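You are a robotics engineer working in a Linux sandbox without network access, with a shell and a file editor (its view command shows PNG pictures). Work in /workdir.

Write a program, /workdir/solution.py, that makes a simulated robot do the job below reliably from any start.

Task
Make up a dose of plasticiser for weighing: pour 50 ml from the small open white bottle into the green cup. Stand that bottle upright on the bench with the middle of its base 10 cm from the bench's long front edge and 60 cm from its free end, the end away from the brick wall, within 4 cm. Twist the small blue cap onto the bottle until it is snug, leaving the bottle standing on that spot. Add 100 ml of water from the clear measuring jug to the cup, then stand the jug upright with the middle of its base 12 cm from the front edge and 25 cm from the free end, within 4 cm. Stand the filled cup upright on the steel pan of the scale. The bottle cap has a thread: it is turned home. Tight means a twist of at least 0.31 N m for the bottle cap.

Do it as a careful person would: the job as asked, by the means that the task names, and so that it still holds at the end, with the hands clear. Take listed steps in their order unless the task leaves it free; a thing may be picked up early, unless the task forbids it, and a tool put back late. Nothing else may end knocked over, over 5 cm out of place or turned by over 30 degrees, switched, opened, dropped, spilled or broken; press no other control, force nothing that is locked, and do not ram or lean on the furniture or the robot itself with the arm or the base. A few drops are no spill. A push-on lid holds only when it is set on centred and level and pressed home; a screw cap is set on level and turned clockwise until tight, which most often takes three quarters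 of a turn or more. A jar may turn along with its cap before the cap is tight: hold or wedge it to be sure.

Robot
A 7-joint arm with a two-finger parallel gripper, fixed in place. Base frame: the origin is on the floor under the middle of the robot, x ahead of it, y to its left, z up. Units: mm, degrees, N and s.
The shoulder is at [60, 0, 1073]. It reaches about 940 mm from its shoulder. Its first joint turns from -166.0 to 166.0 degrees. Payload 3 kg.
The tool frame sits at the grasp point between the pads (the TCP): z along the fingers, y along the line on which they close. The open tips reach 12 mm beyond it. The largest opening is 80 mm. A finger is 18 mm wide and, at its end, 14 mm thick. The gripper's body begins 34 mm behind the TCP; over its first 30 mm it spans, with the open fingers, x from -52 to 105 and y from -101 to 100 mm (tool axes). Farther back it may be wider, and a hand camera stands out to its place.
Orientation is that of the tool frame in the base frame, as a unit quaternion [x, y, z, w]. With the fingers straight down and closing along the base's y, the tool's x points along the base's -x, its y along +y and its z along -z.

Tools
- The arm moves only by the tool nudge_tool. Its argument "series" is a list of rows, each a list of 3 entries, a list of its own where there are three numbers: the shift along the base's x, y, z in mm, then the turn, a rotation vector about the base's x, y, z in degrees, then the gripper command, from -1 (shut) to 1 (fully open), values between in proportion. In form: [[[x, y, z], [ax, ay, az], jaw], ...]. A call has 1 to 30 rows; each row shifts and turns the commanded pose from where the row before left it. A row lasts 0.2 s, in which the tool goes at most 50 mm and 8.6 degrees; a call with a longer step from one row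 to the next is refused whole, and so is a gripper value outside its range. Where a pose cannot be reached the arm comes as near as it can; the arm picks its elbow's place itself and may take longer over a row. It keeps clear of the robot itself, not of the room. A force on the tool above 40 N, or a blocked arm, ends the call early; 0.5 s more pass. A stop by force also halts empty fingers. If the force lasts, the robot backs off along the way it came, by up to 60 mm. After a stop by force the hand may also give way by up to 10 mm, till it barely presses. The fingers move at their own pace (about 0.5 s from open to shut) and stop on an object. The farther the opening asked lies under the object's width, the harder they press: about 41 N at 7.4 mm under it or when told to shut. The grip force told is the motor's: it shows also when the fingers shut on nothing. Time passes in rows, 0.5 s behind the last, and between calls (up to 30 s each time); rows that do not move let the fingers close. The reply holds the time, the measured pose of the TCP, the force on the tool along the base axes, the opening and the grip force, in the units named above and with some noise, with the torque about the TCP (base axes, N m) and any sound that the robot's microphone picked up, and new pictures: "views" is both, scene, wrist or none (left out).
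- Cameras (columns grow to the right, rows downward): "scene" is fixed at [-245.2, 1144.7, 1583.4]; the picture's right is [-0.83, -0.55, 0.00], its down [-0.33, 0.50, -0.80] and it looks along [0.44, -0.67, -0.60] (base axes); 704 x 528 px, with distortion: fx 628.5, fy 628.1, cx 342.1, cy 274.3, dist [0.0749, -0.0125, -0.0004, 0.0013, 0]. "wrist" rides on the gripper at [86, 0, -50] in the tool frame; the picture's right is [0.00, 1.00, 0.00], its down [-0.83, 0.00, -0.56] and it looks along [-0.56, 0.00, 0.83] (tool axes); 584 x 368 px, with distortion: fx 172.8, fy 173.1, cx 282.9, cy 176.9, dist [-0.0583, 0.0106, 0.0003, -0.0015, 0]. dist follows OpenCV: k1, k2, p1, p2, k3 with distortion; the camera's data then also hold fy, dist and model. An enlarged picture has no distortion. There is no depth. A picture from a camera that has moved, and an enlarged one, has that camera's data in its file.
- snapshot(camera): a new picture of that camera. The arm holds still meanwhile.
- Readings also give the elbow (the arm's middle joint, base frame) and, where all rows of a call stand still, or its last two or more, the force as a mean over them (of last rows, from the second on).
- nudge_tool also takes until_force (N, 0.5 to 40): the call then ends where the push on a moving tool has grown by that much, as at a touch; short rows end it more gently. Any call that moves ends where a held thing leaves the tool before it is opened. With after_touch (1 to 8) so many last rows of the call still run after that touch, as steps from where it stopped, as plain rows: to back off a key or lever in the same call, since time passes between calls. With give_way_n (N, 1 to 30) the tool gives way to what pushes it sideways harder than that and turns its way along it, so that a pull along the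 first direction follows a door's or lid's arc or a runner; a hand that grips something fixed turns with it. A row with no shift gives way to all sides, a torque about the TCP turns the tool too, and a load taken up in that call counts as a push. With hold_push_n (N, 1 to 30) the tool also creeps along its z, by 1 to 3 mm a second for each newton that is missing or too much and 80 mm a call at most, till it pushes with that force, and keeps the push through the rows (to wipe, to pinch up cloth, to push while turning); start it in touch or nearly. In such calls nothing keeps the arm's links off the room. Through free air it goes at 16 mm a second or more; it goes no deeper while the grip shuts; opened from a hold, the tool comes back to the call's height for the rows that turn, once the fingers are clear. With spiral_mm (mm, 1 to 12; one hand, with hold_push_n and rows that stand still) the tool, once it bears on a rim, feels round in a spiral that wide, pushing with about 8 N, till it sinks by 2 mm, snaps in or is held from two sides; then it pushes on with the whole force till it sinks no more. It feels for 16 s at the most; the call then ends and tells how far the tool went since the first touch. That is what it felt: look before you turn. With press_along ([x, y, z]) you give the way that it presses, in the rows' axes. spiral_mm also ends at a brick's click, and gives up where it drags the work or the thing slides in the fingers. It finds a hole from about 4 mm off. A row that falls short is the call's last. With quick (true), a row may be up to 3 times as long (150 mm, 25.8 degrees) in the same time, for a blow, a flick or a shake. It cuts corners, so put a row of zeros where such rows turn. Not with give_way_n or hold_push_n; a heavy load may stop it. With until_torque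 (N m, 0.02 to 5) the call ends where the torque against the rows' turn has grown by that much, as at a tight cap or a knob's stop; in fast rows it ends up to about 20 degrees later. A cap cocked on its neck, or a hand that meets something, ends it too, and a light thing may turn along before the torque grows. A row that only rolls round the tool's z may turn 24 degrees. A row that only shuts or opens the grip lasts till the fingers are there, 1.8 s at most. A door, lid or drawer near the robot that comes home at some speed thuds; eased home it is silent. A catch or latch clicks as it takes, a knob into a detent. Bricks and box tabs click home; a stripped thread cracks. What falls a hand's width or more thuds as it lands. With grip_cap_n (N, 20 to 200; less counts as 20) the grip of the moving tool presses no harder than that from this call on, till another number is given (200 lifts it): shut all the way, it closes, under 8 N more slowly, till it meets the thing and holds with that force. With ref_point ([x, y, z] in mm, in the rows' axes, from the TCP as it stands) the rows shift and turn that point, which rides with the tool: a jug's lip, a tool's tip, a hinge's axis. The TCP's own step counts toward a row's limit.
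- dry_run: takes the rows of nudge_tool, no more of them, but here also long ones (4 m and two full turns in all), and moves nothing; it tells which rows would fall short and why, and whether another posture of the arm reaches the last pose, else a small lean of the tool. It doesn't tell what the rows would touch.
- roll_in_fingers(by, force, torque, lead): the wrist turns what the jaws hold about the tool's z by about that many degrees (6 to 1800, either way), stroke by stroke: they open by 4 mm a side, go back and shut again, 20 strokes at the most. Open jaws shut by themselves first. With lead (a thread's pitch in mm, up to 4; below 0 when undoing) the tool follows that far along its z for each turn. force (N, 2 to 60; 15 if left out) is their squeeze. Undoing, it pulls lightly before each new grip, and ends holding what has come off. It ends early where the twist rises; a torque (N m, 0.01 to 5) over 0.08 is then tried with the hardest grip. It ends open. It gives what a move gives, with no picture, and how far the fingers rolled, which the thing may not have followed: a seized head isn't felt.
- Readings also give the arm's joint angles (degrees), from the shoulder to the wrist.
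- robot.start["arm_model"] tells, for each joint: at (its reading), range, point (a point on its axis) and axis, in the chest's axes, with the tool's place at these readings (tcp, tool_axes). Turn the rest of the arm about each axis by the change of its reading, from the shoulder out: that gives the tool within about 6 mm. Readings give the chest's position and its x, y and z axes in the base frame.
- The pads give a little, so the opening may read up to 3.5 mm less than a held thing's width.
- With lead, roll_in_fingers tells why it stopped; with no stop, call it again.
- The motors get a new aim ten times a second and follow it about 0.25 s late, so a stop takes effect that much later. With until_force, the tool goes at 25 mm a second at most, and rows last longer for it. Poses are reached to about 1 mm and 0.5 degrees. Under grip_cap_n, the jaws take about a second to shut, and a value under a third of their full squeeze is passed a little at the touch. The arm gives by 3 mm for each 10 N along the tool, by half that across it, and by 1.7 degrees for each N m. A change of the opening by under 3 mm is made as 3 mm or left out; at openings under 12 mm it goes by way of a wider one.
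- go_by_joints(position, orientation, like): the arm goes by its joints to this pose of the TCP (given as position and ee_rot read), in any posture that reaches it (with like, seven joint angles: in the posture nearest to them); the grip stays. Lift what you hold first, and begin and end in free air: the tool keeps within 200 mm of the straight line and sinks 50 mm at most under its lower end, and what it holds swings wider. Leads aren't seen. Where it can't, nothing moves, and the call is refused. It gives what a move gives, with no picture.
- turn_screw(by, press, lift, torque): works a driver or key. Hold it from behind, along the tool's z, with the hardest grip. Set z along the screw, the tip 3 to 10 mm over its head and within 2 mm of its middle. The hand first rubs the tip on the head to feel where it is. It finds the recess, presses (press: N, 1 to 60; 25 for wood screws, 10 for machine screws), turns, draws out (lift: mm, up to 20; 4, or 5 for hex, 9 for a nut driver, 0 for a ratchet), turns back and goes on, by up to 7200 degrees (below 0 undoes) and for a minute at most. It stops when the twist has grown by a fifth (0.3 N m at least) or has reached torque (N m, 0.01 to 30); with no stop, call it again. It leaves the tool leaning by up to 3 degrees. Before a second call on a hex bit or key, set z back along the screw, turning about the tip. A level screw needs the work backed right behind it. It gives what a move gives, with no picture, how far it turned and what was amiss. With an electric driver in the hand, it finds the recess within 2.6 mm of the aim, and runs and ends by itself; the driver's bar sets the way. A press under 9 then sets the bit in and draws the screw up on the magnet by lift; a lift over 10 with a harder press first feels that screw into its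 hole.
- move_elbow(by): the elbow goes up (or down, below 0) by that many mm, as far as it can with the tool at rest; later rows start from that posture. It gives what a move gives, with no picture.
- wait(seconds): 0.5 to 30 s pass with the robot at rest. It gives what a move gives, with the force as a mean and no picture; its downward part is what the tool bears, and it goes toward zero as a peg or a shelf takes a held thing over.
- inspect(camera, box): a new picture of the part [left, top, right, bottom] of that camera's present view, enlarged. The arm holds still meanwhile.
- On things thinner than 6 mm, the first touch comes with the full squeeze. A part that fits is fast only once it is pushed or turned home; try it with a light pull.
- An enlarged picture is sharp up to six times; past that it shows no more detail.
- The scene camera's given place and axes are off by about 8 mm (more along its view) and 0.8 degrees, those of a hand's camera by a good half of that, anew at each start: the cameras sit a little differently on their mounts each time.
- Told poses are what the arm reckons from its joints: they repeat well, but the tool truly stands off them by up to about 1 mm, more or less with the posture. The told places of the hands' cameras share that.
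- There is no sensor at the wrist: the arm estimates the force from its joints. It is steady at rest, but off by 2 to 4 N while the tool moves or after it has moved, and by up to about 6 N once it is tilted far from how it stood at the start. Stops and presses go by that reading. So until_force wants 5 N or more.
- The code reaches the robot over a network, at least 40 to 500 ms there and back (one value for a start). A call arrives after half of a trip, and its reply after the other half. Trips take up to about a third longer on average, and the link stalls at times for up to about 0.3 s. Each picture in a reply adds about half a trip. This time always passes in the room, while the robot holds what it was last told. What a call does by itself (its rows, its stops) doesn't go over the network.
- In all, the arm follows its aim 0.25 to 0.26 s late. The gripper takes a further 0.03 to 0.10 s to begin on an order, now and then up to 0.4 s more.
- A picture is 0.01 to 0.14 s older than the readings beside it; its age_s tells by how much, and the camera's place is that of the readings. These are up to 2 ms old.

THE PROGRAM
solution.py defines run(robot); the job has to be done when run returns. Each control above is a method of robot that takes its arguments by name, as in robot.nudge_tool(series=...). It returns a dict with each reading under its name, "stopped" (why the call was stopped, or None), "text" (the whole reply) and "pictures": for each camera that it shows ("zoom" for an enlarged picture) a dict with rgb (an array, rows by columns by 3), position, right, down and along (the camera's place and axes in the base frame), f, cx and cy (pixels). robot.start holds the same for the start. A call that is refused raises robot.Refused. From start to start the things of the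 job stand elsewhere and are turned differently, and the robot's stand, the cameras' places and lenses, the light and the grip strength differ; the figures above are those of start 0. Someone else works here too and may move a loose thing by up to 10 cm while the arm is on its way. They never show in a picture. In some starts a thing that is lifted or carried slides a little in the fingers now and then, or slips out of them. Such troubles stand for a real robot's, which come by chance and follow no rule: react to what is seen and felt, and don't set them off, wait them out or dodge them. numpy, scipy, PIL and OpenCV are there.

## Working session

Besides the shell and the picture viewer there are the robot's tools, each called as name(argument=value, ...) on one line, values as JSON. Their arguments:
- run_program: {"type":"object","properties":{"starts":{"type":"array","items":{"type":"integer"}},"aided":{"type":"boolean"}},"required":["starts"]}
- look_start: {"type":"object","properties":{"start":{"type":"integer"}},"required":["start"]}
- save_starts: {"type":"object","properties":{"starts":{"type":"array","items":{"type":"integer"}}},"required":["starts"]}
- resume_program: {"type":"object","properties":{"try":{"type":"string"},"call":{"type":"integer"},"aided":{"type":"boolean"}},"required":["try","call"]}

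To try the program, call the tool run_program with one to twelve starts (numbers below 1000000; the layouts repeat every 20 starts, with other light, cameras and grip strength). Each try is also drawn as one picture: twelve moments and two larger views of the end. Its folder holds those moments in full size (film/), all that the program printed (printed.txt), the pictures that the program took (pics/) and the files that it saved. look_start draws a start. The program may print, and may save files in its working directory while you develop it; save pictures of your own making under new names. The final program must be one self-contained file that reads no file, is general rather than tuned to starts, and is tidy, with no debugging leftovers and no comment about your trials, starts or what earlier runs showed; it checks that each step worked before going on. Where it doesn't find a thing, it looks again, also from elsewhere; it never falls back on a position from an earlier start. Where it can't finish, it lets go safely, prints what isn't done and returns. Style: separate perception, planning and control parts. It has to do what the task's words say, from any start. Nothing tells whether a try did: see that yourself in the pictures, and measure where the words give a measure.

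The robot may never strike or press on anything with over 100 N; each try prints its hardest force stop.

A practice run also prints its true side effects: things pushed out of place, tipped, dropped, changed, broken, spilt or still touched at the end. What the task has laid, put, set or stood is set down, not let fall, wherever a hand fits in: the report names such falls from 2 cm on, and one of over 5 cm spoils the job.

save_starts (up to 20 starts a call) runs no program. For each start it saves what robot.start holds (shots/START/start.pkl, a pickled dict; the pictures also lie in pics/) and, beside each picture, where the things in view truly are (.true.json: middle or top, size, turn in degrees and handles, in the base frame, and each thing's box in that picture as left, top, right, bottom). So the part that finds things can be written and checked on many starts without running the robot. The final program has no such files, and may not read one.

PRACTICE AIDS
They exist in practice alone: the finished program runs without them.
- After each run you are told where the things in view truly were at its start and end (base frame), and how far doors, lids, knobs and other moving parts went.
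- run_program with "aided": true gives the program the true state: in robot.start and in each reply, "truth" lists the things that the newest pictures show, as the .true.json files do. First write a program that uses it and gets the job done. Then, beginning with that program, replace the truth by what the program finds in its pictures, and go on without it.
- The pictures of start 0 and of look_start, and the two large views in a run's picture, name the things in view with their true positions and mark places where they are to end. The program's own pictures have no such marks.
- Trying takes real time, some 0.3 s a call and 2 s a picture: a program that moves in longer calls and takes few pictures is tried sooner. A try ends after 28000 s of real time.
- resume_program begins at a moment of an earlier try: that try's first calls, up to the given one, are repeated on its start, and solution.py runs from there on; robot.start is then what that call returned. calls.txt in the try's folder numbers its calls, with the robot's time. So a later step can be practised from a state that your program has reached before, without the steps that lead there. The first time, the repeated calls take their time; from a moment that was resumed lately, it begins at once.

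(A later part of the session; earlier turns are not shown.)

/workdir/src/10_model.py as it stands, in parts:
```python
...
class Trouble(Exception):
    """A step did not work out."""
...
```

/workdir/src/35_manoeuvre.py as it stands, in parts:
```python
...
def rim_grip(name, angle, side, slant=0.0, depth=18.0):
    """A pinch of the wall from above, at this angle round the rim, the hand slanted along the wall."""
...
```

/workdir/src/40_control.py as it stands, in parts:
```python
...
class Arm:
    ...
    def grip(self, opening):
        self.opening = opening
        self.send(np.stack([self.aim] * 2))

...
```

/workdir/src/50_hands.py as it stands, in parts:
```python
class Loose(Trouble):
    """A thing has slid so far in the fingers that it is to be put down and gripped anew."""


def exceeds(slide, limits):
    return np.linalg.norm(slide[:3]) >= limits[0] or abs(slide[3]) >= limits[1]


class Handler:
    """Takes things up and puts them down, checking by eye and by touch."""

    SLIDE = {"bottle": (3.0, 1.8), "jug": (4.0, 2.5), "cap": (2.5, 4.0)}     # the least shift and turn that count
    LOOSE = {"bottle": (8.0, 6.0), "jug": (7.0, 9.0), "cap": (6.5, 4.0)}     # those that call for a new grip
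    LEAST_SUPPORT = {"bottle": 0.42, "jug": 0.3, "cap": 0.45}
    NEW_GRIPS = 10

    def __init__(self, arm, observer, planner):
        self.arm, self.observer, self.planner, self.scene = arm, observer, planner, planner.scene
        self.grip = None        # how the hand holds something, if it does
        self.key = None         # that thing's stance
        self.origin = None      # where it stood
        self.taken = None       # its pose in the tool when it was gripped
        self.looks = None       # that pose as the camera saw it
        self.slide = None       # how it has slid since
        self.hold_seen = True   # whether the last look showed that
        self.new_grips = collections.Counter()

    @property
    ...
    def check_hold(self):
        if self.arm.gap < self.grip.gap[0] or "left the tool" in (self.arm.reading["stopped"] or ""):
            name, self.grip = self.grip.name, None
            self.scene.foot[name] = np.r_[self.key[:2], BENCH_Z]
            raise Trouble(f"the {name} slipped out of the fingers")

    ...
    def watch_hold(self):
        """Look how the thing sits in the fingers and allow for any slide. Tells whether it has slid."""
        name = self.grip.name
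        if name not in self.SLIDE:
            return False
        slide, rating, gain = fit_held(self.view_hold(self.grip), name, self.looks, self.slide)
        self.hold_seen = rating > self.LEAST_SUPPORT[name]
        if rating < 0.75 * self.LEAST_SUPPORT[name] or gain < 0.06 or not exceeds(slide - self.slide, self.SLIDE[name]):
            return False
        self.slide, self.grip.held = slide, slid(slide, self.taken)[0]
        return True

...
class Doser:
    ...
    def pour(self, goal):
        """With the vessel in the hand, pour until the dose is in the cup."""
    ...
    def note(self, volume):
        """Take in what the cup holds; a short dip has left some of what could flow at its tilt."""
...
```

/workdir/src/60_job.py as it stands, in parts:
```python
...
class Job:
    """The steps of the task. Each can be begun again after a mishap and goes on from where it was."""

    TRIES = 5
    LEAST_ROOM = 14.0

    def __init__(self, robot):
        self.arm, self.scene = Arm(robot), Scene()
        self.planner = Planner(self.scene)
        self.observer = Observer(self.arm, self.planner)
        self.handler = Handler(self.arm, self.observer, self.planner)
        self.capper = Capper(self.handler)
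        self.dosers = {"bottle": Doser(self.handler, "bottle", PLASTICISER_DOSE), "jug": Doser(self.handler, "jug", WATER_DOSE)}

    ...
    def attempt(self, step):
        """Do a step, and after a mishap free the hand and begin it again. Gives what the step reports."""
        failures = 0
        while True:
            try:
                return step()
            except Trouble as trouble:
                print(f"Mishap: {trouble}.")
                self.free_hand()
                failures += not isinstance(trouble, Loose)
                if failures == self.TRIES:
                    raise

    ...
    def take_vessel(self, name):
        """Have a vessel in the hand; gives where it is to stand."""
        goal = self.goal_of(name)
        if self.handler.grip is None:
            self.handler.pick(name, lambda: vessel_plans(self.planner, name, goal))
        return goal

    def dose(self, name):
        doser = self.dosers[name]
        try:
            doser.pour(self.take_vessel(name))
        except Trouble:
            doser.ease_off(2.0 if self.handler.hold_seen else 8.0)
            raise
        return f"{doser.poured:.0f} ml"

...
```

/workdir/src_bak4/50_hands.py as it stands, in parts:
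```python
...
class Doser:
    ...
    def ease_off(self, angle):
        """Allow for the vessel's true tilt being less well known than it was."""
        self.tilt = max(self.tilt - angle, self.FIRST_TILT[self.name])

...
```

```bash
cd /workdir; cat src/35_manoeuvre.py; cat dev/tail_log.py dev/build.py
```

```text
# ---- grips, and the ways that the held things take

LIP = {"bottle": 16.0, "jug": JUG_SPOUT}
POUR_TILTS = {"bottle": (44.0, 96.0), "jug": (40.0, 80.0)}      # from where the lip is kept over the cup; the most
CARRY_HEIGHT = 115.0
GAUGE_HEIGHT = 330.0                # of the camera
YAW_STEP = 15.0

# A way to take a thing up: how good it is, the grip, the thing's yaw, the posture at the hover, where it is to go.
Plan = collections.namedtuple("Plan", "merit grip yaw hover goal")


class Grip:
    """A way to hold a thing: the tool's pose and its way in, both in the thing's frame."""

    def __init__(self, name, tool, way_in, opening, gap, gauges=()):
        self.name = name
        self.held = np.linalg.inv(tool)
        self.way_in = np.array(way_in, float)       # offsets from the grasp, the farthest first
        self.opening = opening                      # on the way in
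        self.gap = gap                              # least and most opening that means a hold
        self.gauges = gauges                        # (tilt, offset of the cup from the camera) with a free view

    def tool_at(self, key, offset=(0.0, 0.0, 0.0)):
        return stance(key) @ pose(offset) @ np.linalg.inv(self.held)

    def entry(self, keys, step=30.0):
        """Tool paths from the hover to the grasp for things at these stances."""
        corners = np.vstack([self.way_in, np.zeros(3)])
        offsets = [corners[:1]] + [np.linspace(a, b, int(np.linalg.norm(b - a) / step) + 2)[1:]
                                   for a, b in zip(corners, corners[1:])]
        return np.stack([self.tool_at(keys, offset) for offset in np.vstack(offsets)], -3)

    def rate(self, planner, joints, keys, touching=()):
        """How the arm would follow as it carries the thing through key stances."""
        return planner.without(self.name).follow(joints, key_path(keys, self.held), np.mean(self.gap),
                                                 load_balls(self.name, self.held), touching)


def bottle_grip():
    """Round the body, from the side; the bottle pours away from the hand."""
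    return Grip("bottle", aimed_pose([-6.0, 0.0, 80.0], [1.0, 0.0, -0.2126], UP), [[-70, 0, 120], [-70, 0, 0]],
                80.0, (62.0, 74.0), [(44.0, np.array([0.0, side * 190.0, 0.0])) for side in (-1, 1)])


def rim_grip(name, angle, side, slant=0.0, depth=18.0):
    """A pinch of the wall from above, at this angle round the rim, the hand slanted along the wall."""
    (low, _), (high, height) = OUTLINE[name]
    lean = (high - low) / height
    outward, along = heading(angle), side * heading(angle + 90.0)
    tool = aimed_pose((high - 1.0 - lean * depth) * outward + (height - depth) * UP, -UP - lean * outward, along)
    tool = tool @ pose(turn=[0.0, slant, 0.0])
    back = -tool[:3, 2]
    return Grip(name, tool, [100.0 * back + 30.0 * outward * (name == "cup"), 35.0 * back], 30.0, (0.6, 7.0),
                [(0.0, 145.0 * outward - 40.0 * along)])


def cap_grip():
    return Grip("cap", aimed_pose([0.0, 0.0, 13.5], -UP, heading(0.0)), [[0, 0, 90], [0, 0, 35]], 58.0, (33.0, 40.0))


def upright_key(foot, yaw, lift=0.0):
    return np.r_[foot + lift * UP, yaw, 0.0]


def merit_of(safety, travel):
    return safety - travel / 3000.0


def entries(planner, grip, keys, lift):
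    """Ways to take a thing up from these stances: (index of the stance, hover posture, safety, lifted posture)."""
    keys = np.array(keys)
    paths = grip.entry(keys)
    index, hover = postures(paths[:, 0])
    if not len(index):
        return index, hover, np.zeros(0), hover
    safety, joints, _ = planner.follow(hover, paths[index], grip.opening, touching=(grip.name, "bench"))
    lifts = np.stack([keys[index], keys[index] + [0.0, 0.0, lift, 0.0, 0.0]], 1)
    lift_safety, joints, _ = planner.follow(joints, key_path(lifts, grip.held), grip.opening, touching=(grip.name, "bench"))
    return index, hover, np.minimum(safety, lift_safety), joints


def safest(safety, joints, keep):
    """Indices of the few safest postures."""
    order = np.argsort(-safety - joint_margin(joints) / 1000.0)[:keep]
    return order[safety[order] >= safety[order[0]] - 0.25]


def transfers(key, goal, yaw, height):
    """Key stances from where a thing is held to just over its goal: straight, coming down early, and bowed."""
    top = max(key[2], BENCH_Z + height)
    start, end, over = np.r_[key[:2], top, key[3:]], np.r_[goal[:2], top, yaw, 0.0], upright_key(goal, yaw, 30.0)
    middle = (start + end) / 2.0
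    bow = np.r_[130.0 * heading(bearing(middle[:3] - ARM_FOOT)), 0.0, 0.0]
    return [[key, start, np.r_[middle[:4], 0.0], end, over],
            [key, start, middle, np.r_[(middle[:3] + end[:3]) / 2.0, end[3:]], over],
            [key, start, middle + bow, end, over]]


def placings(planner, grip, joints, keys, goal, height):
    """For each posture and stance the best way to put the held thing down: (merits, key stances)."""
    turns = np.arange(-150.0, 151.0, YAW_STEP * 2)
    paths = np.array([path for key in keys for turn in turns for path in transfers(key, goal, key[3] + turn, height)])
    index = np.repeat(np.arange(len(keys)), len(paths) // len(keys))
    safety, joints, travel = grip.rate(planner, joints[index], paths)
    yaws = paths[:, -1, 3]
    stands = np.array([upright_key(goal, yaw) for yaw in yaws])
    leave = planner.without(grip.name).follow(joints, grip.entry(stands)[:, ::-1], grip.opening, touching=("bench",))[0]
    if grip.name == "jug":
        handles = goal - JUG_HANDLE[1] * heading(yaws) + 40.0 * UP
        leave = np.minimum(leave, planner.distance(handles, ("jug", "bench")) / 60.0)
    merit = merit_of(np.minimum(safety, leave), travel).reshape(len(keys), -1)
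    return merit.max(1), paths[np.arange(len(keys)) * merit.shape[1] + merit.argmax(1)]


# ---- pouring

def pour_key(name, cup, yaw, tilt):
    """The stance that holds the lip as low over the cup as the vessel's side allows."""
    height = HEIGHT[name]
    heights = np.linspace(0.0, height, 60)
    radii = np.interp(heights, OUTLINE[name][:, 1], OUTLINE[name][:, 0])
    radii = np.maximum(radii, LIP[name] - 0.6 * (height - heights))
    c, s = np.cos(np.radians(tilt)), np.sin(np.radians(tilt))
    ahead, above = radii * c + heights * s, heights * c - radii * s
    back = 12.0 + ahead[-1]
    outside = np.maximum(back - ahead - OUTLINE["cup"][-1, 0], 0.0)
    room = 26.0
    needed = HEIGHT["cup"] + np.sqrt(np.maximum(room ** 2 - outside ** 2, 0.0)) - above
    lift = max(needed[outside < room].max(), 38.0 - above.min())
    return np.r_[cup - back * heading(yaw) + lift * UP, yaw, tilt]


class Pouring:
    """The stances of a vessel that pours into the cup, and the search for good headings for them."""

    def __init__(self, planner, grip, goal):
        self.planner, self.grip, self.goal = planner, grip, goal
        self.low, self.high = POUR_TILTS[grip.name]

    @property
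    def cup(self):
        return self.planner.scene.foot["cup"]

    def gauge_key(self, yaw, side):
        """The stance from which the camera looks past the vessel into the cup."""
        tilt, offset = self.grip.gauges[side]
        key = np.array([0.0, 0.0, 0.0, yaw, tilt])
        camera = (self.grip.tool_at(key) @ WRIST_CAMERA)[:3, 3]
        key[:3] = self.cup + GAUGE_HEIGHT * UP - carried(pose(turn=[0, 0, yaw]), offset) - camera
        return key

    def to_gauge(self, key, yaw, side):
        gauge = self.gauge_key(yaw, side)
        return [key, np.r_[key[:2], max(key[2], gauge[2]), key[3:]], gauge]

    def tilting(self, yaw, start, end, count=None):
        tilts = np.linspace(start, end, count or int(abs(end - start) / 6.0) + 2)
        return [pour_key(self.grip.name, self.cup, yaw, tilt) for tilt in tilts]

    def dip(self, yaw, side, tilt):
        """From the gauging stance to pouring at this tilt."""
        gauge, keys = self.gauge_key(yaw, side), self.tilting(yaw, self.low, tilt)
        return [gauge, np.r_[keys[0][:2], max(gauge[2], keys[0][2]), keys[0][3:]]] + keys

    def headings(self, joints, keys, keep=12):
        """The best of all ways on from these postures and stances: (merit, which of them, yaw, side)."""
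        options = list(itertools.product(range(len(keys)), np.arange(-180.0, 181.0, YAW_STEP), range(len(self.grip.gauges))))
        options = [(i, keys[i, 3] + turn, side) for i, turn, side in options]
        safety, joints, travel = self.grip.rate(self.planner, joints[[i for i, _, _ in options]],
                                                [self.to_gauge(keys[i], yaw, side) for i, yaw, side in options])
        good = np.flatnonzero(safety >= min(safety.max(), LEAST_SAFETY))
        dip_safety, _, dip_travel = self.grip.rate(self.planner, joints[good],
                                                   [self.dip(*options[i][1:], self.high) for i in good], ("cup",))
        merit = merit_of(np.minimum(safety[good], dip_safety), travel[good] + dip_travel)
        best = np.argsort(-merit)[:keep]
        gauges = np.array([self.gauge_key(*options[i][1:]) for i in good[best]])
        merit = np.minimum(merit[best], 0.1 + placings(self.planner, self.grip, joints[good[best]], gauges,
                                                       self.goal, CARRY_HEIGHT)[0])
        return (merit.max(),) + options[good[best[np.argmax(merit)]]]

    def pickings(self, yaws):
        """The best way to pick the vessel up with one of these yaws: (merit, yaw, posture at the hover)."""
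        foot = self.planner.scene.foot[self.grip.name]
        index, hover, safety, joints = entries(self.planner, self.grip, [upright_key(foot, yaw) for yaw in yaws], CARRY_HEIGHT)
        if not len(index):
            return -np.inf, 0.0, None
        good = safest(safety, joints, 10)
        merit, which, _, _ = self.headings(joints[good], np.array([upright_key(foot, yaws[i], CARRY_HEIGHT) for i in index[good]]))
        return min(merit, safety[good[which]]), yaws[index[good[which]]], hover[good[which]]


def vessel_plans(planner, name, goal):
    """Ways to take up a vessel for pouring. The jug is pinched beside its handle, where it hangs steadiest."""
    if name == "bottle":
        grip = bottle_grip()
        merit, yaw, hover = Pouring(planner, grip, goal).pickings(np.arange(0.0, 360.0, YAW_STEP))
        return [Plan(merit, grip, yaw, hover, goal)]
    plans = []
    for liking, angle, slants in ((1.0, 153.0, (0.0,)), (0.9, 153.0, (15.0, -15.0)), (0.6, 125.0, (0.0, 15.0, -15.0))):
        for way_round, side, slant in itertools.product((1, -1), (1, -1), slants):
            grip = rim_grip(name, way_round * angle, side, slant, 16.0 if slant else 22.0)
            merit, yaw, hover = Pouring(planner, grip, goal).pickings([planner.scene.yaw[name]])
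            plans.append(Plan(liking * merit, grip, yaw, hover, goal))
        if max(plan.merit for plan in plans) > 0.55 * liking:
            break
    return plans


def capacity(name):
    """How much a vessel keeps at each tilt: (tilts, volumes)."""
    inner = INNER[name]
    x, z = np.meshgrid(np.arange(-60.0, 60.0, 0.25), np.arange(inner[0, 1], HEIGHT[name], 0.25))
    cells = 2.0 * np.sqrt(np.maximum(np.interp(z, inner[:, 1], inner[:, 0]) ** 2 - x * x, 0.0)) * 0.25 ** 2 / 1000.0
    tilts = np.arange(POUR_TILTS[name][0], POUR_TILTS[name][1] + 0.1, 2.0)
    return tilts, np.array([cells[(z - HEIGHT[name]) * np.cos(tilt) < (x - LIP[name] + 2.5) * np.sin(tilt)].sum()
                            for tilt in np.radians(tilts)])


def next_tilt(name, tilt, amount):
    """The tilt that pours this amount at the most from a vessel that has run dry at a given tilt."""
    tilts, volumes = capacity(name)
    return float(np.interp(amount - np.interp(tilt, tilts, volumes), -volumes, tilts))


# ---- the cup and the cap

CUP_CARRY_HEIGHT = 200.0
CAP_CARRY_HEIGHT = 210.0
STROKE = (-150.0, 65.0)             # the last joint's angles between which the cap is turned


def cup_plans(planner, goals):
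    """Ways to take up the cup for one of these goals, the first liked best."""
    foot, yaws = planner.scene.foot["cup"], np.arange(0.0, 360.0, 20.0)
    plans = []
    for slant, side in itertools.product((0.0, 20.0), (1, -1)):
        grip = rim_grip("cup", 0.0, side, slant)
        index, hover, safety, joints = entries(planner, grip, [upright_key(foot, yaw) for yaw in yaws], CUP_CARRY_HEIGHT)
        if not len(index):
            continue
        good = safest(safety, joints, 24)
        keys = np.array([upright_key(foot, yaws[i], CUP_CARRY_HEIGHT) for i in index[good]])
        for goal in goals:
            merit = np.minimum(safety[good], placings(planner, grip, joints[good], keys, goal, CUP_CARRY_HEIGHT)[0])
            best = good[np.argmax(merit)]
            liking = 1.0 - slant / 70.0 - np.linalg.norm(goal - goals[0]) / 200.0
            plans.append(Plan(merit.max() * liking, grip, yaws[index[best]], hover[best], goal))
            if merit.max() > 0.9:
                break
        if max(plan.merit for plan in plans) > 0.72:
            break
    return plans


def cap_plans(planner):
    """Ways to take up the cap that leave room for a second grip a quarter turn on."""
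    foot, yaws, grip = planner.scene.foot["cap"], np.arange(0.0, 360.0, YAW_STEP), cap_grip()
    index, hover, safety, joints = entries(planner, grip, [upright_key(foot, yaw) for yaw in yaws], 25.0)
    if not len(index):
        return []
    keys = [[upright_key(foot, yaws[i] + turn, lift) for turn, lift in ((0, 25), (90, 25), (90, 0), (90, 60))]
            for i in index]
    turn_safety, joints, _ = planner.follow(joints, key_path(keys, grip.held), grip.opening, touching=("cap", "bench"))
    merit = np.minimum(safety, turn_safety) - np.abs(np.degrees(joints[:, 6]) - np.mean(STROKE)) / 1000.0
    return [Plan(merit[i], grip, yaws[index[i]], hover[i], None) for i in np.argsort(-merit)[:4]]


def plans_over_cap(planner, foot):
    """Ways to grip the cap where it sits on the bottle, at the start of a stroke."""
    yaws, grip = np.arange(0.0, 360.0, YAW_STEP), cap_grip()
    index, hover, safety, joints = entries(planner.without("bottle"), grip, [upright_key(foot, yaw) for yaw in yaws], 1.0)
    merit = safety - np.abs(np.degrees(joints[:, 6]) - STROKE[0]) / 500.0
    return [Plan(merit[i], grip, yaws[index[i]], hover[i], None) for i in np.argsort(-merit)[:4]]


def room_at(planner, name, places):
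    """How much room a thing would have at each of these places."""
    balls = body_balls(name)[:8 * max(1, int(HEIGHT[name] / 35))]
    return (planner.distance(places[:, None] + balls[:, :3], (name, "bench")) - balls[:, 3]).min(1)


def free_spot(planner, name, spot, reach=21.0):
    """The place on the bench near a spot that leaves a thing room: (place, room)."""
    places = spot + np.vstack([np.zeros((1, 3))] + [circle(reach * share, 16) for share in (0.33, 0.67, 1.0)])
    room = np.minimum(room_at(planner, name, places), planner.scene.bench.local(places)[:, 1] - OUTLINE[name][0, 0] + 15.0)
    best = np.argmax(np.minimum(room, 35.0) - 10.0 * np.linalg.norm(places - spot, axis=1) / reach)
    return places[best], room[best]


def clear_place(planner):
    """A place for the cup between the two spots that is out of the way of both."""
    scene = planner.scene
    places = grid(scene.bench.frame, np.arange(330.0, 560.0, 10.0), np.arange(80.0, 200.0, 10.0)).reshape(-1, 3)
    room = room_at(planner, "cup", places)
    for name, spot in SPOTS.items():
        apart = np.linalg.norm(places - scene.bench.point(*spot), axis=1)
        room = np.minimum(room, apart - OUTLINE[name][:, 0].max() - OUTLINE["cup"][-1, 0])
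    return places[np.argmax(room)]
import pickle, traceback
np.set_printoptions(precision=2,suppress=True,linewidth=200)
class Log:
    def __init__(s,robot):
        s._r=robot; s.start=robot.start; s.Refused=robot.Refused; s.log=[('start',{},s._strip(robot.start))]; s.notes=[]
    def _strip(s,r):
        d={k:v for k,v in r.items() if k!='pictures'}
        d['cams']={c:{k:v for k,v in p.items() if k!='rgb'} for c,p in r.get('pictures',{}).items()}
        return d
    def __getattr__(s,n):
        f=getattr(s._r,n)
        def g(**k):
            r=f(**k); s.log.append((n,k,s._strip(r)))
            if r.get('heard'): note('HEARD',r['heard'])
            if r.get('stopped') and 'until_force' not in k: note('STOP',r['stopped'][:90],r.get('force'))
            return r
        return g
_S={}
def note(*a): _S['f'].write(f"{len(_S['r'].log)-1} "+' '.join(str(x) for x in a)+'\n'); _S['f'].flush()
def _wrap(owner,name,after):
    f=owner[name] if isinstance(owner,dict) else getattr(owner,name)
    def g(*a,**k):
        r=f(*a,**k); after(r,*a,**k); return r
    if isinstance(owner,dict): owner[name]=g
    else: setattr(owner,name,g)
_G=globals()
_wrap(_G,'fit_held',lambda r,v,n,h,l=None: note('held',n,r[0].round(1),round(r[1],2),round(r[2],2)))
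_wrap(_G,'fit_thing',lambda r,v,n,f,yaw=None,reach=6.: note(' fit',n,(r[0]-f)[:2].round(1),round(r[1],1),round(r[2],2)) if v.lens[0,0]>180 and _S['j'].scene.pan is not None else None)
_wrap(_G,'fit_mouth',lambda r,v,f: note('mouth',r[0][:2],(r[0]-f)[:2],round(r[1],2)))
_wrap(_G,'read_level',lambda r,v,c: note('level',r and round(r,2),r and round(cup_volume(r),1)))
_wrap(Handler,'watch_hold',lambda r,h: note('SLID') if r else None)
_wrap(Handler,'go_to_hover',lambda r,h,p: note('plan',r and (r.grip.name,round(r.merit,2),np.linalg.inv(r.grip.held)[:3,3].round(),r.yaw)))
_wrap(Handler,'close_on',lambda r,h,g,k: (note('close',g.name,r,h.arm.gap,h.arm.reading['gripper_force']),_S.setdefault('held',[]).append((len(_S['r'].log),g.name,g.held))))
_wrap(Doser,'dip',lambda r,d,*a: note('dip',d.name,round(d.tilt,2),d.topped_up))
_wrap(Capper,'turn',lambda r,c,*x,**k: note('twist',x[0],r and round(r,2),c.arm.reading['position'],c.arm.reading['force'],c.arm.reading['wrist_torque'][2],c.arm.reading['joint angles'][6],c.arm.gap))
_wrap(Capper,'seat',lambda r,c,m: note('seated',c.arm.tool[2,3],c.handler.key[:2]-m[:2]))
_wrap(Job,'attempt',lambda r,j,s: note('STEP',r,'t',j.arm.reading['t']))
_wrap(Job,'__init__',lambda r,j,robot: _S.update(j=j))
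_run=run
def run(robot):
    robot=Log(robot); _S.update(r=robot,f=open('notes.txt','w'))
    try: _G.get('dev_run',_run)(robot)
    except Exception: print(traceback.format_exc()[-900:])
    finally:
        pickle.dump(robot.log,open('log.pkl','wb')); j=_S['j']; np.save('mount.npy',j.observer.mount.error)
        pickle.dump(dict(held=_S.get('held'),foot=j.scene.foot,yaw=j.scene.yaw,pan=j.scene.pan,bench=j.scene.bench and (j.scene.bench.frame,j.scene.bench.yaw)),open('state.pkl','wb'))
import glob,sys
src=''.join(open(f).read() for f in sorted(glob.glob('/workdir/src/*.py')))
for tail in sys.argv[1:]: src+='\n\n'+open(f'/workdir/dev/{tail}.py').read()
open('/workdir/solution.py','w').write(src); compile(src,'solution.py','exec'); print(len(src.split('\n')),'lines')
```

```bash
cd /workdir; python3 - <<'EOF'
import re
def sub(path, old, new, count=1):
    s=open(path).read(); assert old in s, (path, old); open(path,'w').write(s.replace(old,new,count))
sub('src/60_job.py','''        doser = self.dosers[name]
        try:
            doser.pour(self.take_vessel(name))
        except Trouble:
            doser.ease_off(2.0 if self.handler.hold_seen else 8.0)
            raise
        return f"{doser.poured:.0f} ml"''','''        self.dosers[name].pour(self.take_vessel(name))
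        return f"{self.dosers[name].poured:.0f} ml"''')
sub('src/60_job.py','''    TRIES = 5
''','''    TRIES = 5
    NEW_GRIPS = 30
''')
sub('src/60_job.py','''        failures = 0
        while True:''','''        failures, slips = 0, 0
        while True:''')
sub('src/60_job.py','''                failures += not isinstance(trouble, Loose)
                if failures == self.TRIES:''','''                slips += isinstance(trouble, Loose)
                failures += not isinstance(trouble, Loose)
                if failures == self.TRIES or slips == self.NEW_GRIPS:''')
sub('src/50_hands.py','''"""A thing has slid so far in the fingers that it is to be put down and gripped anew."""''','''"""A thing has slid in the fingers, or out of them, and is to be gripped anew."""''')
sub('src/50_hands.py','raise Trouble(f"the {name} slipped out of the fingers")','raise Loose(f"the {name} slipped out of the fingers")')
sub('src/50_hands.py','''    NEW_GRIPS = 10
''','')
sub('src/50_hands.py','''        self.new_grips = collections.Counter()
''','''        self.unseen = 0         # how many holds in a row were given up because it did not
''')
sub('src/50_hands.py','''        name = self.grip.name
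        if (exceeds(self.slide, self.LOOSE[name]) or not self.hold_seen) and self.new_grips[name] < self.NEW_GRIPS:
            self.new_grips[name] += 1
            raise Loose(f"the {name} no longer sits as it was gripped")
''','''        """Ask for a new grip if the thing has slid far, or is out of sight where a new grip may bring it back."""
        name = self.grip.name
        self.unseen = 0 if self.hold_seen else self.unseen + 1
        if exceeds(self.slide, self.LOOSE[name]) or 0 < self.unseen <= 3:
            raise Loose(f"the {name} no longer sits as it was gripped")
''')
sub('src/50_hands.py','SLIDE = {"bottle": (3.0, 1.8),','SLIDE = {"bottle": (2.5, 1.2),')
sub('src/50_hands.py','LOOSE = {"bottle": (8.0, 6.0),','LOOSE = {"bottle": (9.0, 8.0),')
sub('src/35_manoeuvre.py','grip = rim_grip("cup", 0.0, side, slant)','grip = rim_grip("cup", 0.0, side, slant, 18.0 if slant else 22.0)')
sub('dev/tail_log.py',"note('dip',d.name,round(d.tilt,2),d.topped_up)","note('dip',d.name,round(d.tilt,2),round(d.reached,2),d.short)")
EOF
grep -n "rim_grip(" src/*.py; python3 dev/build.py tail_log; cat src/26_close.py
```

```text
src/35_manoeuvre.py:48:def rim_grip(name, angle, side, slant=0.0, depth=18.0):
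src/35_manoeuvre.py:204:            grip = rim_grip(name, way_round * angle, side, slant, 16.0 if slant else 22.0)
src/35_manoeuvre.py:240:        grip = rim_grip("cup", 0.0, side, slant, 18.0 if slant else 22.0)
2276 lines


# ---- close looks: what the hand holds, the bottle's mouth, the level in the cup

CUP_FLOOR = 4.35                    # the height from which the level counts
CUP_INNER = (36.8, 0.153)           # the inner radius there, and its growth with height

# How far a held thing may have sunk in the fingers, and how far it may have swung.
SLIDE_RANGE = {"bottle": ((0.0, 10.0, 20.0, 30.0), (0.0, 12.0, 24.0, 36.0)),
               "jug": ((0.0, 10.0, 18.0), (-24.0, -12.0, 0.0, 12.0, 24.0)),
               "cap": ((0.0, 8.0), (-12.0, 0.0, 12.0))}


def mouth_edges():
    ring = circle(1.0, 72)
    return [Edge("light", (MOUTH_RADIUS - 1.0) * ring + HEIGHT["bottle"] * UP, -ring, 0.5)]


def fit_mouth(view, foot):
    """The bottle's foot as its mouth shows it, and the support for that."""
    key, rating = np.r_[foot, 0.0, 0.0], 0.0
    for width, step, count in ((1.2, 0.8, 7), (0.6, 0.25, 3)):
        key, rating = best_of(lambda keys: support(view, mouth_edges(), stance(keys), width),
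                              key, [step, step, 0, 0, 0], count, 2)
    return key[:3], rating


def contours_in_hand(name, eye):
    """The lines of a held thing that show to an eye in its frame. From so close, the jug's water hides its foot."""
    if name == "jug":
        return [jug_contour(eye, foot=False)]
    rings = [ring(radius, height, 2 * int(radius + 6.0)) for radius, height in OUTLINE[name]]
    outer = Contour(flanks(name, eye, 3.0) + (rings[1::2] if name == "bottle" else rings))
    outer.keep(~is_hidden(name, outer.points * [1.03, 1.03, 1.0], eye, np.arange(3.0, 120.0, 2.0)))
    if name == "cap":
        return [outer]
    (bore, low), (_, high) = INNER[name][-2:]
    throat = Contour([ring(bore, low, 44)])
    at_mouth = throat.points + (eye - throat.points) * (high - low) / max(eye[2] - low, 1.0)
    return [outer, Contour([ring(bore, high, 44)]), throat.keep(np.hypot(*at_mouth[:, :2].T) < bore - 0.7)]


def slid(slides, held):
    """Poses in the tool after slides on the pads: shifts along x, y and z, then a turn about y."""
    slides = np.atleast_2d(slides)
    frames = np.tile(np.eye(4), (len(slides), 1, 1))
    frames[:, :3, :3] = Rotation.from_rotvec(slides[:, 3:] * [0.0, 1.0, 0.0], degrees=True).as_matrix()
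    frames[:, :3, 3] = (frames[:, :3, :3] @ slides[:, :3, None])[..., 0]
    return frames @ held


def fit_held(view, name, held, last=None):
    """How a held thing has slid from a pose in the tool: (slide, support, gain in support over the last slide).

    With no last slide the thing has only just been gripped, and the fit is a fine one. Later it is
    sought wherever it may have sunk and swung to without falling.
    """
    fresh = last is None
    last = np.zeros(4) if fresh else last
    down = -np.array([held[0, 2], 0.0, held[2, 2], 0.0]) / np.hypot(held[0, 2], held[2, 2])
    aside = np.array([down[2], 0.0, -down[0], 0.0])

    def rater(near, scale):
        contours = contours_in_hand(name, eye_in(view.tool @ slid(near, held)[0], view))
        return lambda tried: (support(view, contours, view.tool @ slid(tried, held), scale, 0.3)
                              - 0.005 * np.minimum(np.linalg.norm((tried - last) * [1.0, 2.0, 1.0, 0.6], axis=1), 12.0)
                              - 0.02 * np.maximum(np.abs(tried @ aside) - 4.0, 0.0)
                              - 0.05 * np.maximum(-tried @ down - (3.0 if fresh else 1.0), 0.0))

    found = [last]
    if not fresh:
        seeds = [sink * down + [0.0, 0.0, 0.0, turn] for sink, turn in itertools.product(*SLIDE_RANGE[name])]
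        rough = [best_of(rater(seed, 6.0), seed, [2.0, 0.0, 2.0, 2.0], 3, 1) for seed in seeds]
        found += [slide for slide, _ in sorted(rough, key=lambda each: -each[1])[:3]]
    for scale, steps, count in ((2.5, [1.0, 0.6 * fresh, 1.0, 0.8], 3), (1.2, [0.35, 0.3 * fresh, 0.35, 0.3], 2)):
        found = [best_of(rater(each, scale), each, steps, count, 1)[0] for each in found]
    ratings = [float(rater(each, 1.2)(each[None])[0]) for each in found + [last]]
    best = int(np.argmax(ratings[:-1]))
    return found[best], ratings[best], ratings[best] - ratings[-1]


def cup_volume(level):
    depth = max(level - CUP_FLOOR, 0.0)
    low, high = CUP_INNER[0], CUP_INNER[0] + CUP_INNER[1] * depth
    return np.pi * depth * (low * low + low * high + high * high) / 3000.0


def steps_in(chart, places, span):
    """For each column of a chart, where its steepest rise lies, and whether that is a clear one."""
    rise = np.nan_to_num(chart[2 * span:] - chart[:-2 * span])
    near = np.abs(np.arange(len(rise))[:, None] - rise.argmax(0)) < 2 * span
    weights = np.maximum(rise - 0.6 * rise.max(0), 0.0) * near
    return places[span:-span] @ weights / np.maximum(weights.sum(0), 1e-9), rise.max(0) > 0.15


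def true_to_rim(view, cup):
    """The cup's foot, set true to the far part of its rim; None if that doesn't show."""
    ways, offsets = heading(bearing(cup - view.eye) + np.arange(-75.0, 75.1, 2.5)), np.arange(-4.0, 4.0, 0.1)
    rim = cup + (OUTLINE["cup"][-1, 0] + offsets)[:, None, None] * ways + HEIGHT["cup"] * UP
    offsets, clear = steps_in(-view.sample("green", rim), offsets, 8)
    if clear.mean() < 0.4:
        return None
    fit = least_squares(lambda shift: ways[clear, :2] @ shift - offsets[clear], np.zeros(2), loss="cauchy", f_scale=0.2)
    return cup + np.r_[fit.x, 0.0]


def read_level(view, cup):
    """How high the liquid stands on the cup's far wall; None if that doesn't show.

    The level is found where the green begins. A wet film greys the wall above it, so it is then
    measured as the step in brightness, in those columns where nothing is mirrored in the liquid.
    """
    cup = true_to_rim(view, cup)
    if cup is None:
        return None
    ways, heights = heading(bearing(cup - view.eye) + np.arange(-50.0, 50.1, 2.0)), np.arange(CUP_FLOOR - 6.0, 70.0, 0.1)
    wall = cup + (CUP_INNER[0] + CUP_INNER[1] * (heights - CUP_FLOOR))[:, None, None] * ways + heights[:, None, None] * UP
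    wall = wall[:, np.isfinite(view.sample("green", wall)).all(0)]
    if wall.shape[1] < 0.4 * len(ways):
        return None
    levels, clear = steps_in(view.sample("green", wall), heights, 15)
    if clear.mean() < 0.4:
        return CUP_FLOOR
    rough = float(np.median(levels[clear]))
    near = np.abs(heights - rough) < 4.5
    bright = np.exp(view.sample("light", wall[near]))
    bright /= bright[-1]
    dark = np.argsort(bright[heights[near] < rough - 1.0].max(0))[:len(ways) // 3]
    levels, clear = steps_in(bright[:, dark], heights[near], 8)
    return float(np.median(levels[clear])) if clear.mean() > 0.5 else rough
```

```bash
cd /workdir; ls runs | tail -5; ls runs/031*; grep -h "held" runs/031*/*/notes.txt | awk '{print $3, $(NF-1)}' | sort | awk '{a[$1]=a[$1]" "$2} END{for(k in a) print k, a[k]}' | cut -c1-900
```

```text
030_start48
031_start48
031_start51
031_start52
031_start53
runs/031_start48:
calls.txt
film
film.png
log.pkl
mount.npy
notes.txt
pics
printed.txt
solution.py
state.pkl

runs/031_start51:
calls.txt
film
film.png
log.pkl
mount.npy
notes.txt
pics
printed.txt
solution.py
state.pkl

runs/031_start52:
calls.txt
film
film.png
log.pkl
mount.npy
notes.txt
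pics
printed.txt
solution.py
state.pkl

runs/031_start53:
calls.txt
film
film.png
log.pkl
mount.npy
notes.txt
pics
printed.txt
solution.py
state.pklgrep: runs/031*/*/notes.txt: No such file or directory
```

run_program(starts=[60,67,69,74])

```text
start 60: the program ran to its end; ended at 690 s after 375 calls; force stops 0; side effects: none; picture: runs/032_start60/film.png
truly, at the start (base frame, mm): plasticiser bottle middle [561.0, 460.0, 932.0], turned -5.0 degrees; mixing cup middle [280.0, 440.0, 893.0], turned 0.0 degrees; front of the bench top [700.0, 440.0, 850.0], turned 0.0 degrees; measuring jug middle [128.0, 434.0, 922.0], turned -76.0 degrees; bench scale pan top [140.0, 880.0, 955.0], turned 0.0 degrees
truly, at the end (base frame, mm): plasticiser bottle middle [398.0, 406.0, 932.0], turned 167.0 degrees; mixing cup middle [280.0, 440.0, 893.0], turned 0.0 degrees; front of the bench top [700.0, 440.0, 850.0], turned 0.0 degrees; measuring jug middle [141.0, 454.0, 922.0], turned -81.0 degrees; bench scale pan top [140.0, 880.0, 955.0], turned 0.0 degrees; bottle cap middle [398.0, 406.0, 1010.0], turned -8.0 degrees; scrubbing brush middle [97.0, 620.0, 892.0], turned 2.0 degrees; masonry sponge middle [270.0, 620.0, 873.0]; bench scale tare button middle [200.0, 716.0, 914.0], slid to -0.0 (shut 0.0, open 2.0); mortar dropping middle [400.0, 620.0, 861.0], turned 100.0 degrees
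truly, parts that move: bench scale tare button slides from 0 (shut) to 2 (open) mm: -0 at the start, -0 to -0 on the way, -0 at the end; power isolator turns from -90 (shut) to 0 (open) degrees: 0 at the start, 0 to 0 on the way, 0 at the end; belt direction switch turns from -40 (shut) to 40 (open) degrees: 40 at the start, 40 to 40 on the way, 40 at the end; belt speed dial turns from -60 (shut) to 60 (open) degrees: 0 at the start, 0 to 0 on the way, 0 at the end; stop button slides from 0 (shut) to 5 (open) mm: -0 at the start, -0 to -0 on the way, -0 at the end; start button slides from 0 (shut) to 5 (open) mm: -0 at the start, -0 to -0 on the way, -0 at the end; count reset button slides from 0 (shut) to 5 (open) mm: -0 at the start, -0 to -0 on the way, -0 at the end; mortar pump slides from 0 (shut) to 35 (open) mm: -0 at the start, -0 to -0 on the way, -0 at the end
Done: find the bench and the things.
Done: pour the plasticiser (48 ml).
Done: stand the bottle on its spot (8 mm off).
Done: cap the bottle (0.41 N m, 13 mm off).
Mishap: the level in the cup is not to be seen.
Mishap: the level in the cup is not to be seen.
Mishap: the level in the cup is not to be seen.
Mishap: the level in the cup is not to be seen.
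Mishap: the level in the cup is not to be seen.
Not done: add the water; stand the jug on its spot; stand the cup on the scale; check that all is in place.

start 67: the program ran to its end; ended at 872 s after 513 calls; force stops 8, the hardest at 42 N; side effects: none; picture: runs/032_start67/film.png
truly, at the start (base frame, mm): plasticiser bottle middle [621.0, 458.0, 932.0], turned 6.0 degrees; mixing cup middle [330.0, 440.0, 893.0], turned 0.0 degrees; front of the bench top [750.0, 440.0, 850.0], turned 0.0 degrees; measuring jug middle [185.0, 440.0, 922.0], turned 0.0 degrees; bench scale pan top [190.0, 880.0, 955.0], turned 0.0 degrees
truly, at the end (base frame, mm): plasticiser bottle middle [435.0, 400.0, 932.0], turned -89.0 degrees; mixing cup middle [188.0, 837.0, 998.0], turned 31.0 degrees; front of the bench top [750.0, 440.0, 850.0], turned 0.0 degrees; measuring jug middle [84.0, 428.0, 922.0], turned -2.0 degrees; bench scale pan top [190.0, 880.0, 955.0], turned 0.0 degrees; scrubbing brush middle [147.0, 620.0, 892.0], turned 2.0 degrees; bottle cap middle [435.0, 400.0, 1010.0], turned 54.0 degrees; bench scale tare button middle [250.0, 716.0, 914.0], slid to -0.0 (shut 0.0, open 2.0); masonry sponge middle [320.0, 620.0, 873.0]; wire brush middle [-65.0, 735.0, 870.0], turned 93.0 degrees
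truly, parts that move: bench scale tare button slides from 0 (shut) to 2 (open) mm: -0 at the start, -0 to -0 on the way, -0 at the end; mortar pump slides from 0 (shut) to 35 (open) mm: -0 at the start, -0 to -0 on the way, -0 at the end; power isolator turns from -90 (shut) to 0 (open) degrees: 0 at the start, 0 to 0 on the way, 0 at the end; belt direction switch turns from -40 (shut) to 40 (open) degrees: 40 at the start, 40 to 40 on the way, 40 at the end; belt speed dial turns from -60 (shut) to 60 (open) degrees: 0 at the start, 0 to 0 on the way, 0 at the end; stop button slides from 0 (shut) to 5 (open) mm: -0 at the start, -0 to -0 on the way, -0 at the end; start button slides from 0 (shut) to 5 (open) mm: -0 at the start, -0 to -0 on the way, -0 at the end; count reset button slides from 0 (shut) to 5 (open) mm: -0 at the start, -0 to -0 on the way, -0 at the end
Done: find the bench and the things.
Done: pour the plasticiser (53 ml).
Done: stand the bottle on its spot (22 mm off).
Mishap: the fingers missed the cap.
Done: cap the bottle (0.35 N m, 17 mm off).
Done: add the water (98 ml).
Done: stand the jug on its spot (3 mm off).
Done: stand the cup on the scale (42 mm from the pan's middle).
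Done: check that all is in place (bottle 17 mm off, jug 3 mm off).

start 69: the program ran to its end; ended at 798 s after 378 calls; force stops 0; side effects: none; picture: runs/032_start69/film.png
truly, at the start (base frame, mm): plasticiser bottle middle [511.0, 373.0, 932.0], turned -51.0 degrees; mixing cup middle [230.0, 400.0, 893.0], turned 0.0 degrees; front of the bench top [650.0, 390.0, 850.0], turned 0.0 degrees; measuring jug middle [85.0, 400.0, 922.0], turned 0.0 degrees; bench scale pan top [90.0, 840.0, 955.0], turned 0.0 degrees; scrubbing brush middle [47.0, 580.0, 892.0], turned 2.0 degrees; bench scale tare button middle [150.0, 676.0, 914.0], slid to -0.0 (shut 0.0, open 2.0); masonry sponge middle [220.0, 580.0, 873.0]; bench scale middle [90.0, 820.0, 1060.0], turned 0.0 degrees
truly, at the end (base frame, mm): plasticiser bottle middle [355.0, 363.0, 932.0], turned 59.0 degrees; mixing cup middle [89.0, 835.0, 998.0], turned 149.0 degrees; front of the bench top [650.0, 390.0, 850.0], turned 0.0 degrees; measuring jug middle [21.0, 370.0, 922.0], turned -16.0 degrees; scrubbing brush middle [47.0, 580.0, 892.0], turned 2.0 degrees; bench scale tare button middle [150.0, 676.0, 914.0], slid to -0.0 (shut 0.0, open 2.0); masonry sponge middle [220.0, 580.0, 873.0]; bottle cap middle [355.0, 363.0, 1010.0], turned -55.0 degrees; wire brush middle [-165.0, 695.0, 870.0], turned 93.0 degrees
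truly, parts that move: bench scale tare button slides from 0 (shut) to 2 (open) mm: -0 at the start, -0 to -0 on the way, -0 at the end; power isolator turns from -90 (shut) to 0 (open) degrees: 0 at the start, 0 to 0 on the way, 0 at the end; belt direction switch turns from -40 (shut) to 40 (open) degrees: 40 at the start, 40 to 40 on the way, 40 at the end; mortar pump slides from 0 (shut) to 35 (open) mm: -0 at the start, -0 to -0 on the way, -0 at the end; start button slides from 0 (shut) to 5 (open) mm: -0 at the start, -0 to -0 on the way, -0 at the end; belt speed dial turns from -60 (shut) to 60 (open) degrees: 0 at the start, 0 to 0 on the way, 0 at the end; stop button slides from 0 (shut) to 5 (open) mm: -0 at the start, -0 to -0 on the way, -0 at the end; emergency stop slides from 0 (shut) to 8 (open) mm: 0 at the start, 0 to 0 on the way, 0 at the end
Mishap: a move was refused (it found no way there; nothing moved).
Done: find the bench and the things.
Done: pour the plasticiser (48 ml).
Done: stand the bottle on its spot (2 mm off).
Done: cap the bottle (0.31 N m, 5 mm off).
Done: add the water (100 ml).
Done: stand the jug on its spot (3 mm off).
Done: stand the cup on the scale (2 mm from the pan's middle).
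Done: check that all is in place (bottle 5 mm off, jug 3 mm off).

start 74: the program ran to its end; ended at 942 s after 489 calls; force stops 1, the hardest at 40 N; side effects: none; picture: runs/032_start74/film.png
truly, at the start (base frame, mm): plasticiser bottle middle [539.0, 436.0, 932.0], turned 73.0 degrees; mixing cup middle [272.0, 400.0, 893.0], turned 10.0 degrees; front of the bench top [700.0, 440.0, 850.0], turned 0.0 degrees; measuring jug middle [102.0, 450.0, 922.0], turned -107.0 degrees; bench scale pan top [140.0, 880.0, 955.0], turned 0.0 degrees
truly, at the end (base frame, mm): plasticiser bottle middle [382.0, 416.0, 932.0], turned 91.0 degrees; mixing cup middle [141.0, 836.0, 998.0], turned 68.0 degrees; front of the bench top [700.0, 440.0, 850.0], turned 0.0 degrees; measuring jug middle [24.0, 415.0, 922.0], turned -54.0 degrees; scrubbing brush middle [97.0, 620.0, 892.0], turned 2.0 degrees; bench scale tare button middle [200.0, 716.0, 914.0], slid to -0.0 (shut 0.0, open 2.0); masonry sponge middle [270.0, 620.0, 873.0]; bottle cap middle [382.0, 416.0, 1010.0], turned -146.0 degrees; wire brush middle [-115.0, 735.0, 870.0], turned 93.0 degrees
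truly, parts that move: bench scale tare button slides from 0 (shut) to 2 (open) mm: -0 at the start, -0 to -0 on the way, -0 at the end; spray bottle trigger turns from 0 (shut) to 20 (open) degrees: -0 at the start, -0 to -0 on the way, -0 at the end; power isolator turns from -90 (shut) to 0 (open) degrees: 0 at the start, 0 to 0 on the way, 0 at the end; mortar pump slides from 0 (shut) to 35 (open) mm: -0 at the start, -0 to -0 on the way, -0 at the end; belt direction switch turns from -40 (shut) to 40 (open) degrees: 40 at the start, 40 to 40 on the way, 40 at the end; start button slides from 0 (shut) to 5 (open) mm: -0 at the start, -0 to -0 on the way, -0 at the end; stop button slides from 0 (shut) to 5 (open) mm: -0 at the start, -0 to -0 on the way, -0 at the end
Done: find the bench and the things.
Mishap: the bottle no longer sits as it was gripped.
Done: pour the plasticiser (49 ml).
Done: stand the bottle on its spot (22 mm off).
Mishap: the cap's twist came to only 0.25 N m.
Done: cap the bottle (0.34 N m, 18 mm off).
Done: add the water (98 ml).
Done: stand the jug on its spot (1 mm off).
Done: stand the cup on the scale (41 mm from the pan's middle).
Done: check that all is in place (bottle 17 mm off, jug 2 mm off).
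```

```bash
cd /workdir; grep -n -E "level|plan|STEP|held|dip" runs/032_start60/notes.txt | tail -40; ls runs/032_start60/pics | tail -30; cat dev/mont.py
```

```text
51:119 plan ('cap', np.float64(1.0), array([ 0., -0., 14.]), np.float64(180.0))
54:127 held cap [-0.7  0.   0.4 -0.6] 0.89 0.06
58:140 held cap [-1.   0.   0.   0.2] 0.88 0.48
98:218 STEP 0.41 N m, 13 mm off t 413.7
100:224 plan ('jug', np.float64(0.96), array([-51., -26., 123.]), np.float64(104.1))
102:232 held jug [-3.7 -0.6 -0.3 -1.6] 0.44 0.18
104:236 held jug [-0.4  0.   1.4  2.2] 0.49 0.09
106:237 level 15.05 47.6
107:242 dip jug 54.0 57.23 False
108:243 held jug [0.3 0.  1.4 1.9] 0.48 0.08
110:244 level 15.18 48.2
111:249 dip jug 57.23 60.98 False
112:250 held jug [0.3 0.  1.4 1.9] 0.48 0.08
114:251 level 13.15 38.8
115:255 held jug [1.4 0.  1.4 2.6] 0.44 0.11
117:257 held jug [1.4 0.  1.3 1.8] 0.44 0.02
119:266 plan ('jug', np.float64(0.96), array([-51., -26., 123.]), np.float64(98.2))
122:274 held jug [-1.6  1.2 -0.3 -1. ] 0.48 0.12
124:278 held jug [-2.7  0.   1.6  0.2] 0.48 0.1
126:279 level 12.64 36.5
127:283 held jug [-0.2  0.   1.   0.6] 0.5 0.09
128:285 held jug [-2.7  0.   2.   0.5] 0.43 0.08
130:296 plan ('jug', np.float64(0.96), array([-51., -26., 123.]), np.float64(97.1))
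133:304 held jug [-3.   0.  -1.  -1.3] 0.47 0.21
135:308 held jug [-1.7  0.   1.7  0.5] 0.5 0.07
137:309 level 12.63 36.5
138:313 held jug [ 0.8  0.   0.3 -0.3] 0.49 0.03
139:315 held jug [-0.2  0.   2.6  0.4] 0.4 0.01
141:324 plan ('jug', np.float64(0.96), array([-51., -26., 123.]), np.float64(91.8))
143:332 held jug [-1.6 -0.3 -1.6 -1. ] 0.45 0.19
145:336 held jug [-0.2  0.   1.   0.6] 0.52 0.08
147:337 level 12.54 36.1
148:341 held jug [-0.2  0.   1.   1.1] 0.49 0.08
149:343 held jug [0.5 0.  1.3 0.3] 0.45 0.02
151:352 plan ('jug', np.float64(0.96), array([-51., -26., 123.]), np.float64(105.6))
153:360 held jug [-3.7 -0.9 -2.  -1.8] 0.43 0.2
155:364 held jug [-0.   0.   1.3  1.1] 0.49 0.06
157:365 level 12.59 36.3
158:369 held jug [-1.   0.   1.6  0.9] 0.46 0.04
159:371 held jug [-1.   0.   2.6  1.8] 0.43 0.05
381_wrist.json
381_wrist.png
382_zoom.json
382_zoom.png
383_wrist.json
383_wrist.png
386_wrist.json
386_wrist.png
388_wrist.json
388_wrist.png
395_zoom.json
395_zoom.png
396_wrist.json
396_wrist.png
400_zoom.json
400_zoom.png
402_zoom.json
402_zoom.png
406_wrist.json
406_wrist.png
410_wrist.json
410_wrist.png
411_zoom.json
411_zoom.png
412_wrist.json
412_wrist.png
416_wrist.json
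416_wrist.png
418_wrist.json
418_wrist.png
import sys
from PIL import Image, ImageDraw
def mont(files,out,cols=2,scale=1.0,label=True):
    ims=[Image.open(f).convert('RGB') if isinstance(f,str) else Image.fromarray(f) for f in files]
    w=max(i.width for i in ims); h=max(i.height for i in ims)
    w=int(w*scale);h=int(h*scale)
    rows=(len(ims)+cols-1)//cols
    M=Image.new('RGB',(w*cols,h*rows))
    for k,(f,i) in enumerate(zip(files,ims)):
        i=i.resize((int(i.width*scale),int(i.height*scale)),Image.LANCZOS)
        if label and isinstance(f,str): ImageDraw.Draw(i).text((3,3),'/'.join(f.split('/')[-3:]).replace('/pics',''),fill=(255,0,255))
        M.paste(i,((k%cols)*w,(k//cols)*h))
    M.save(out)
if __name__=='__main__':
    mont(sys.argv[4:],sys.argv[1],int(sys.argv[2]),float(sys.argv[3]))
```

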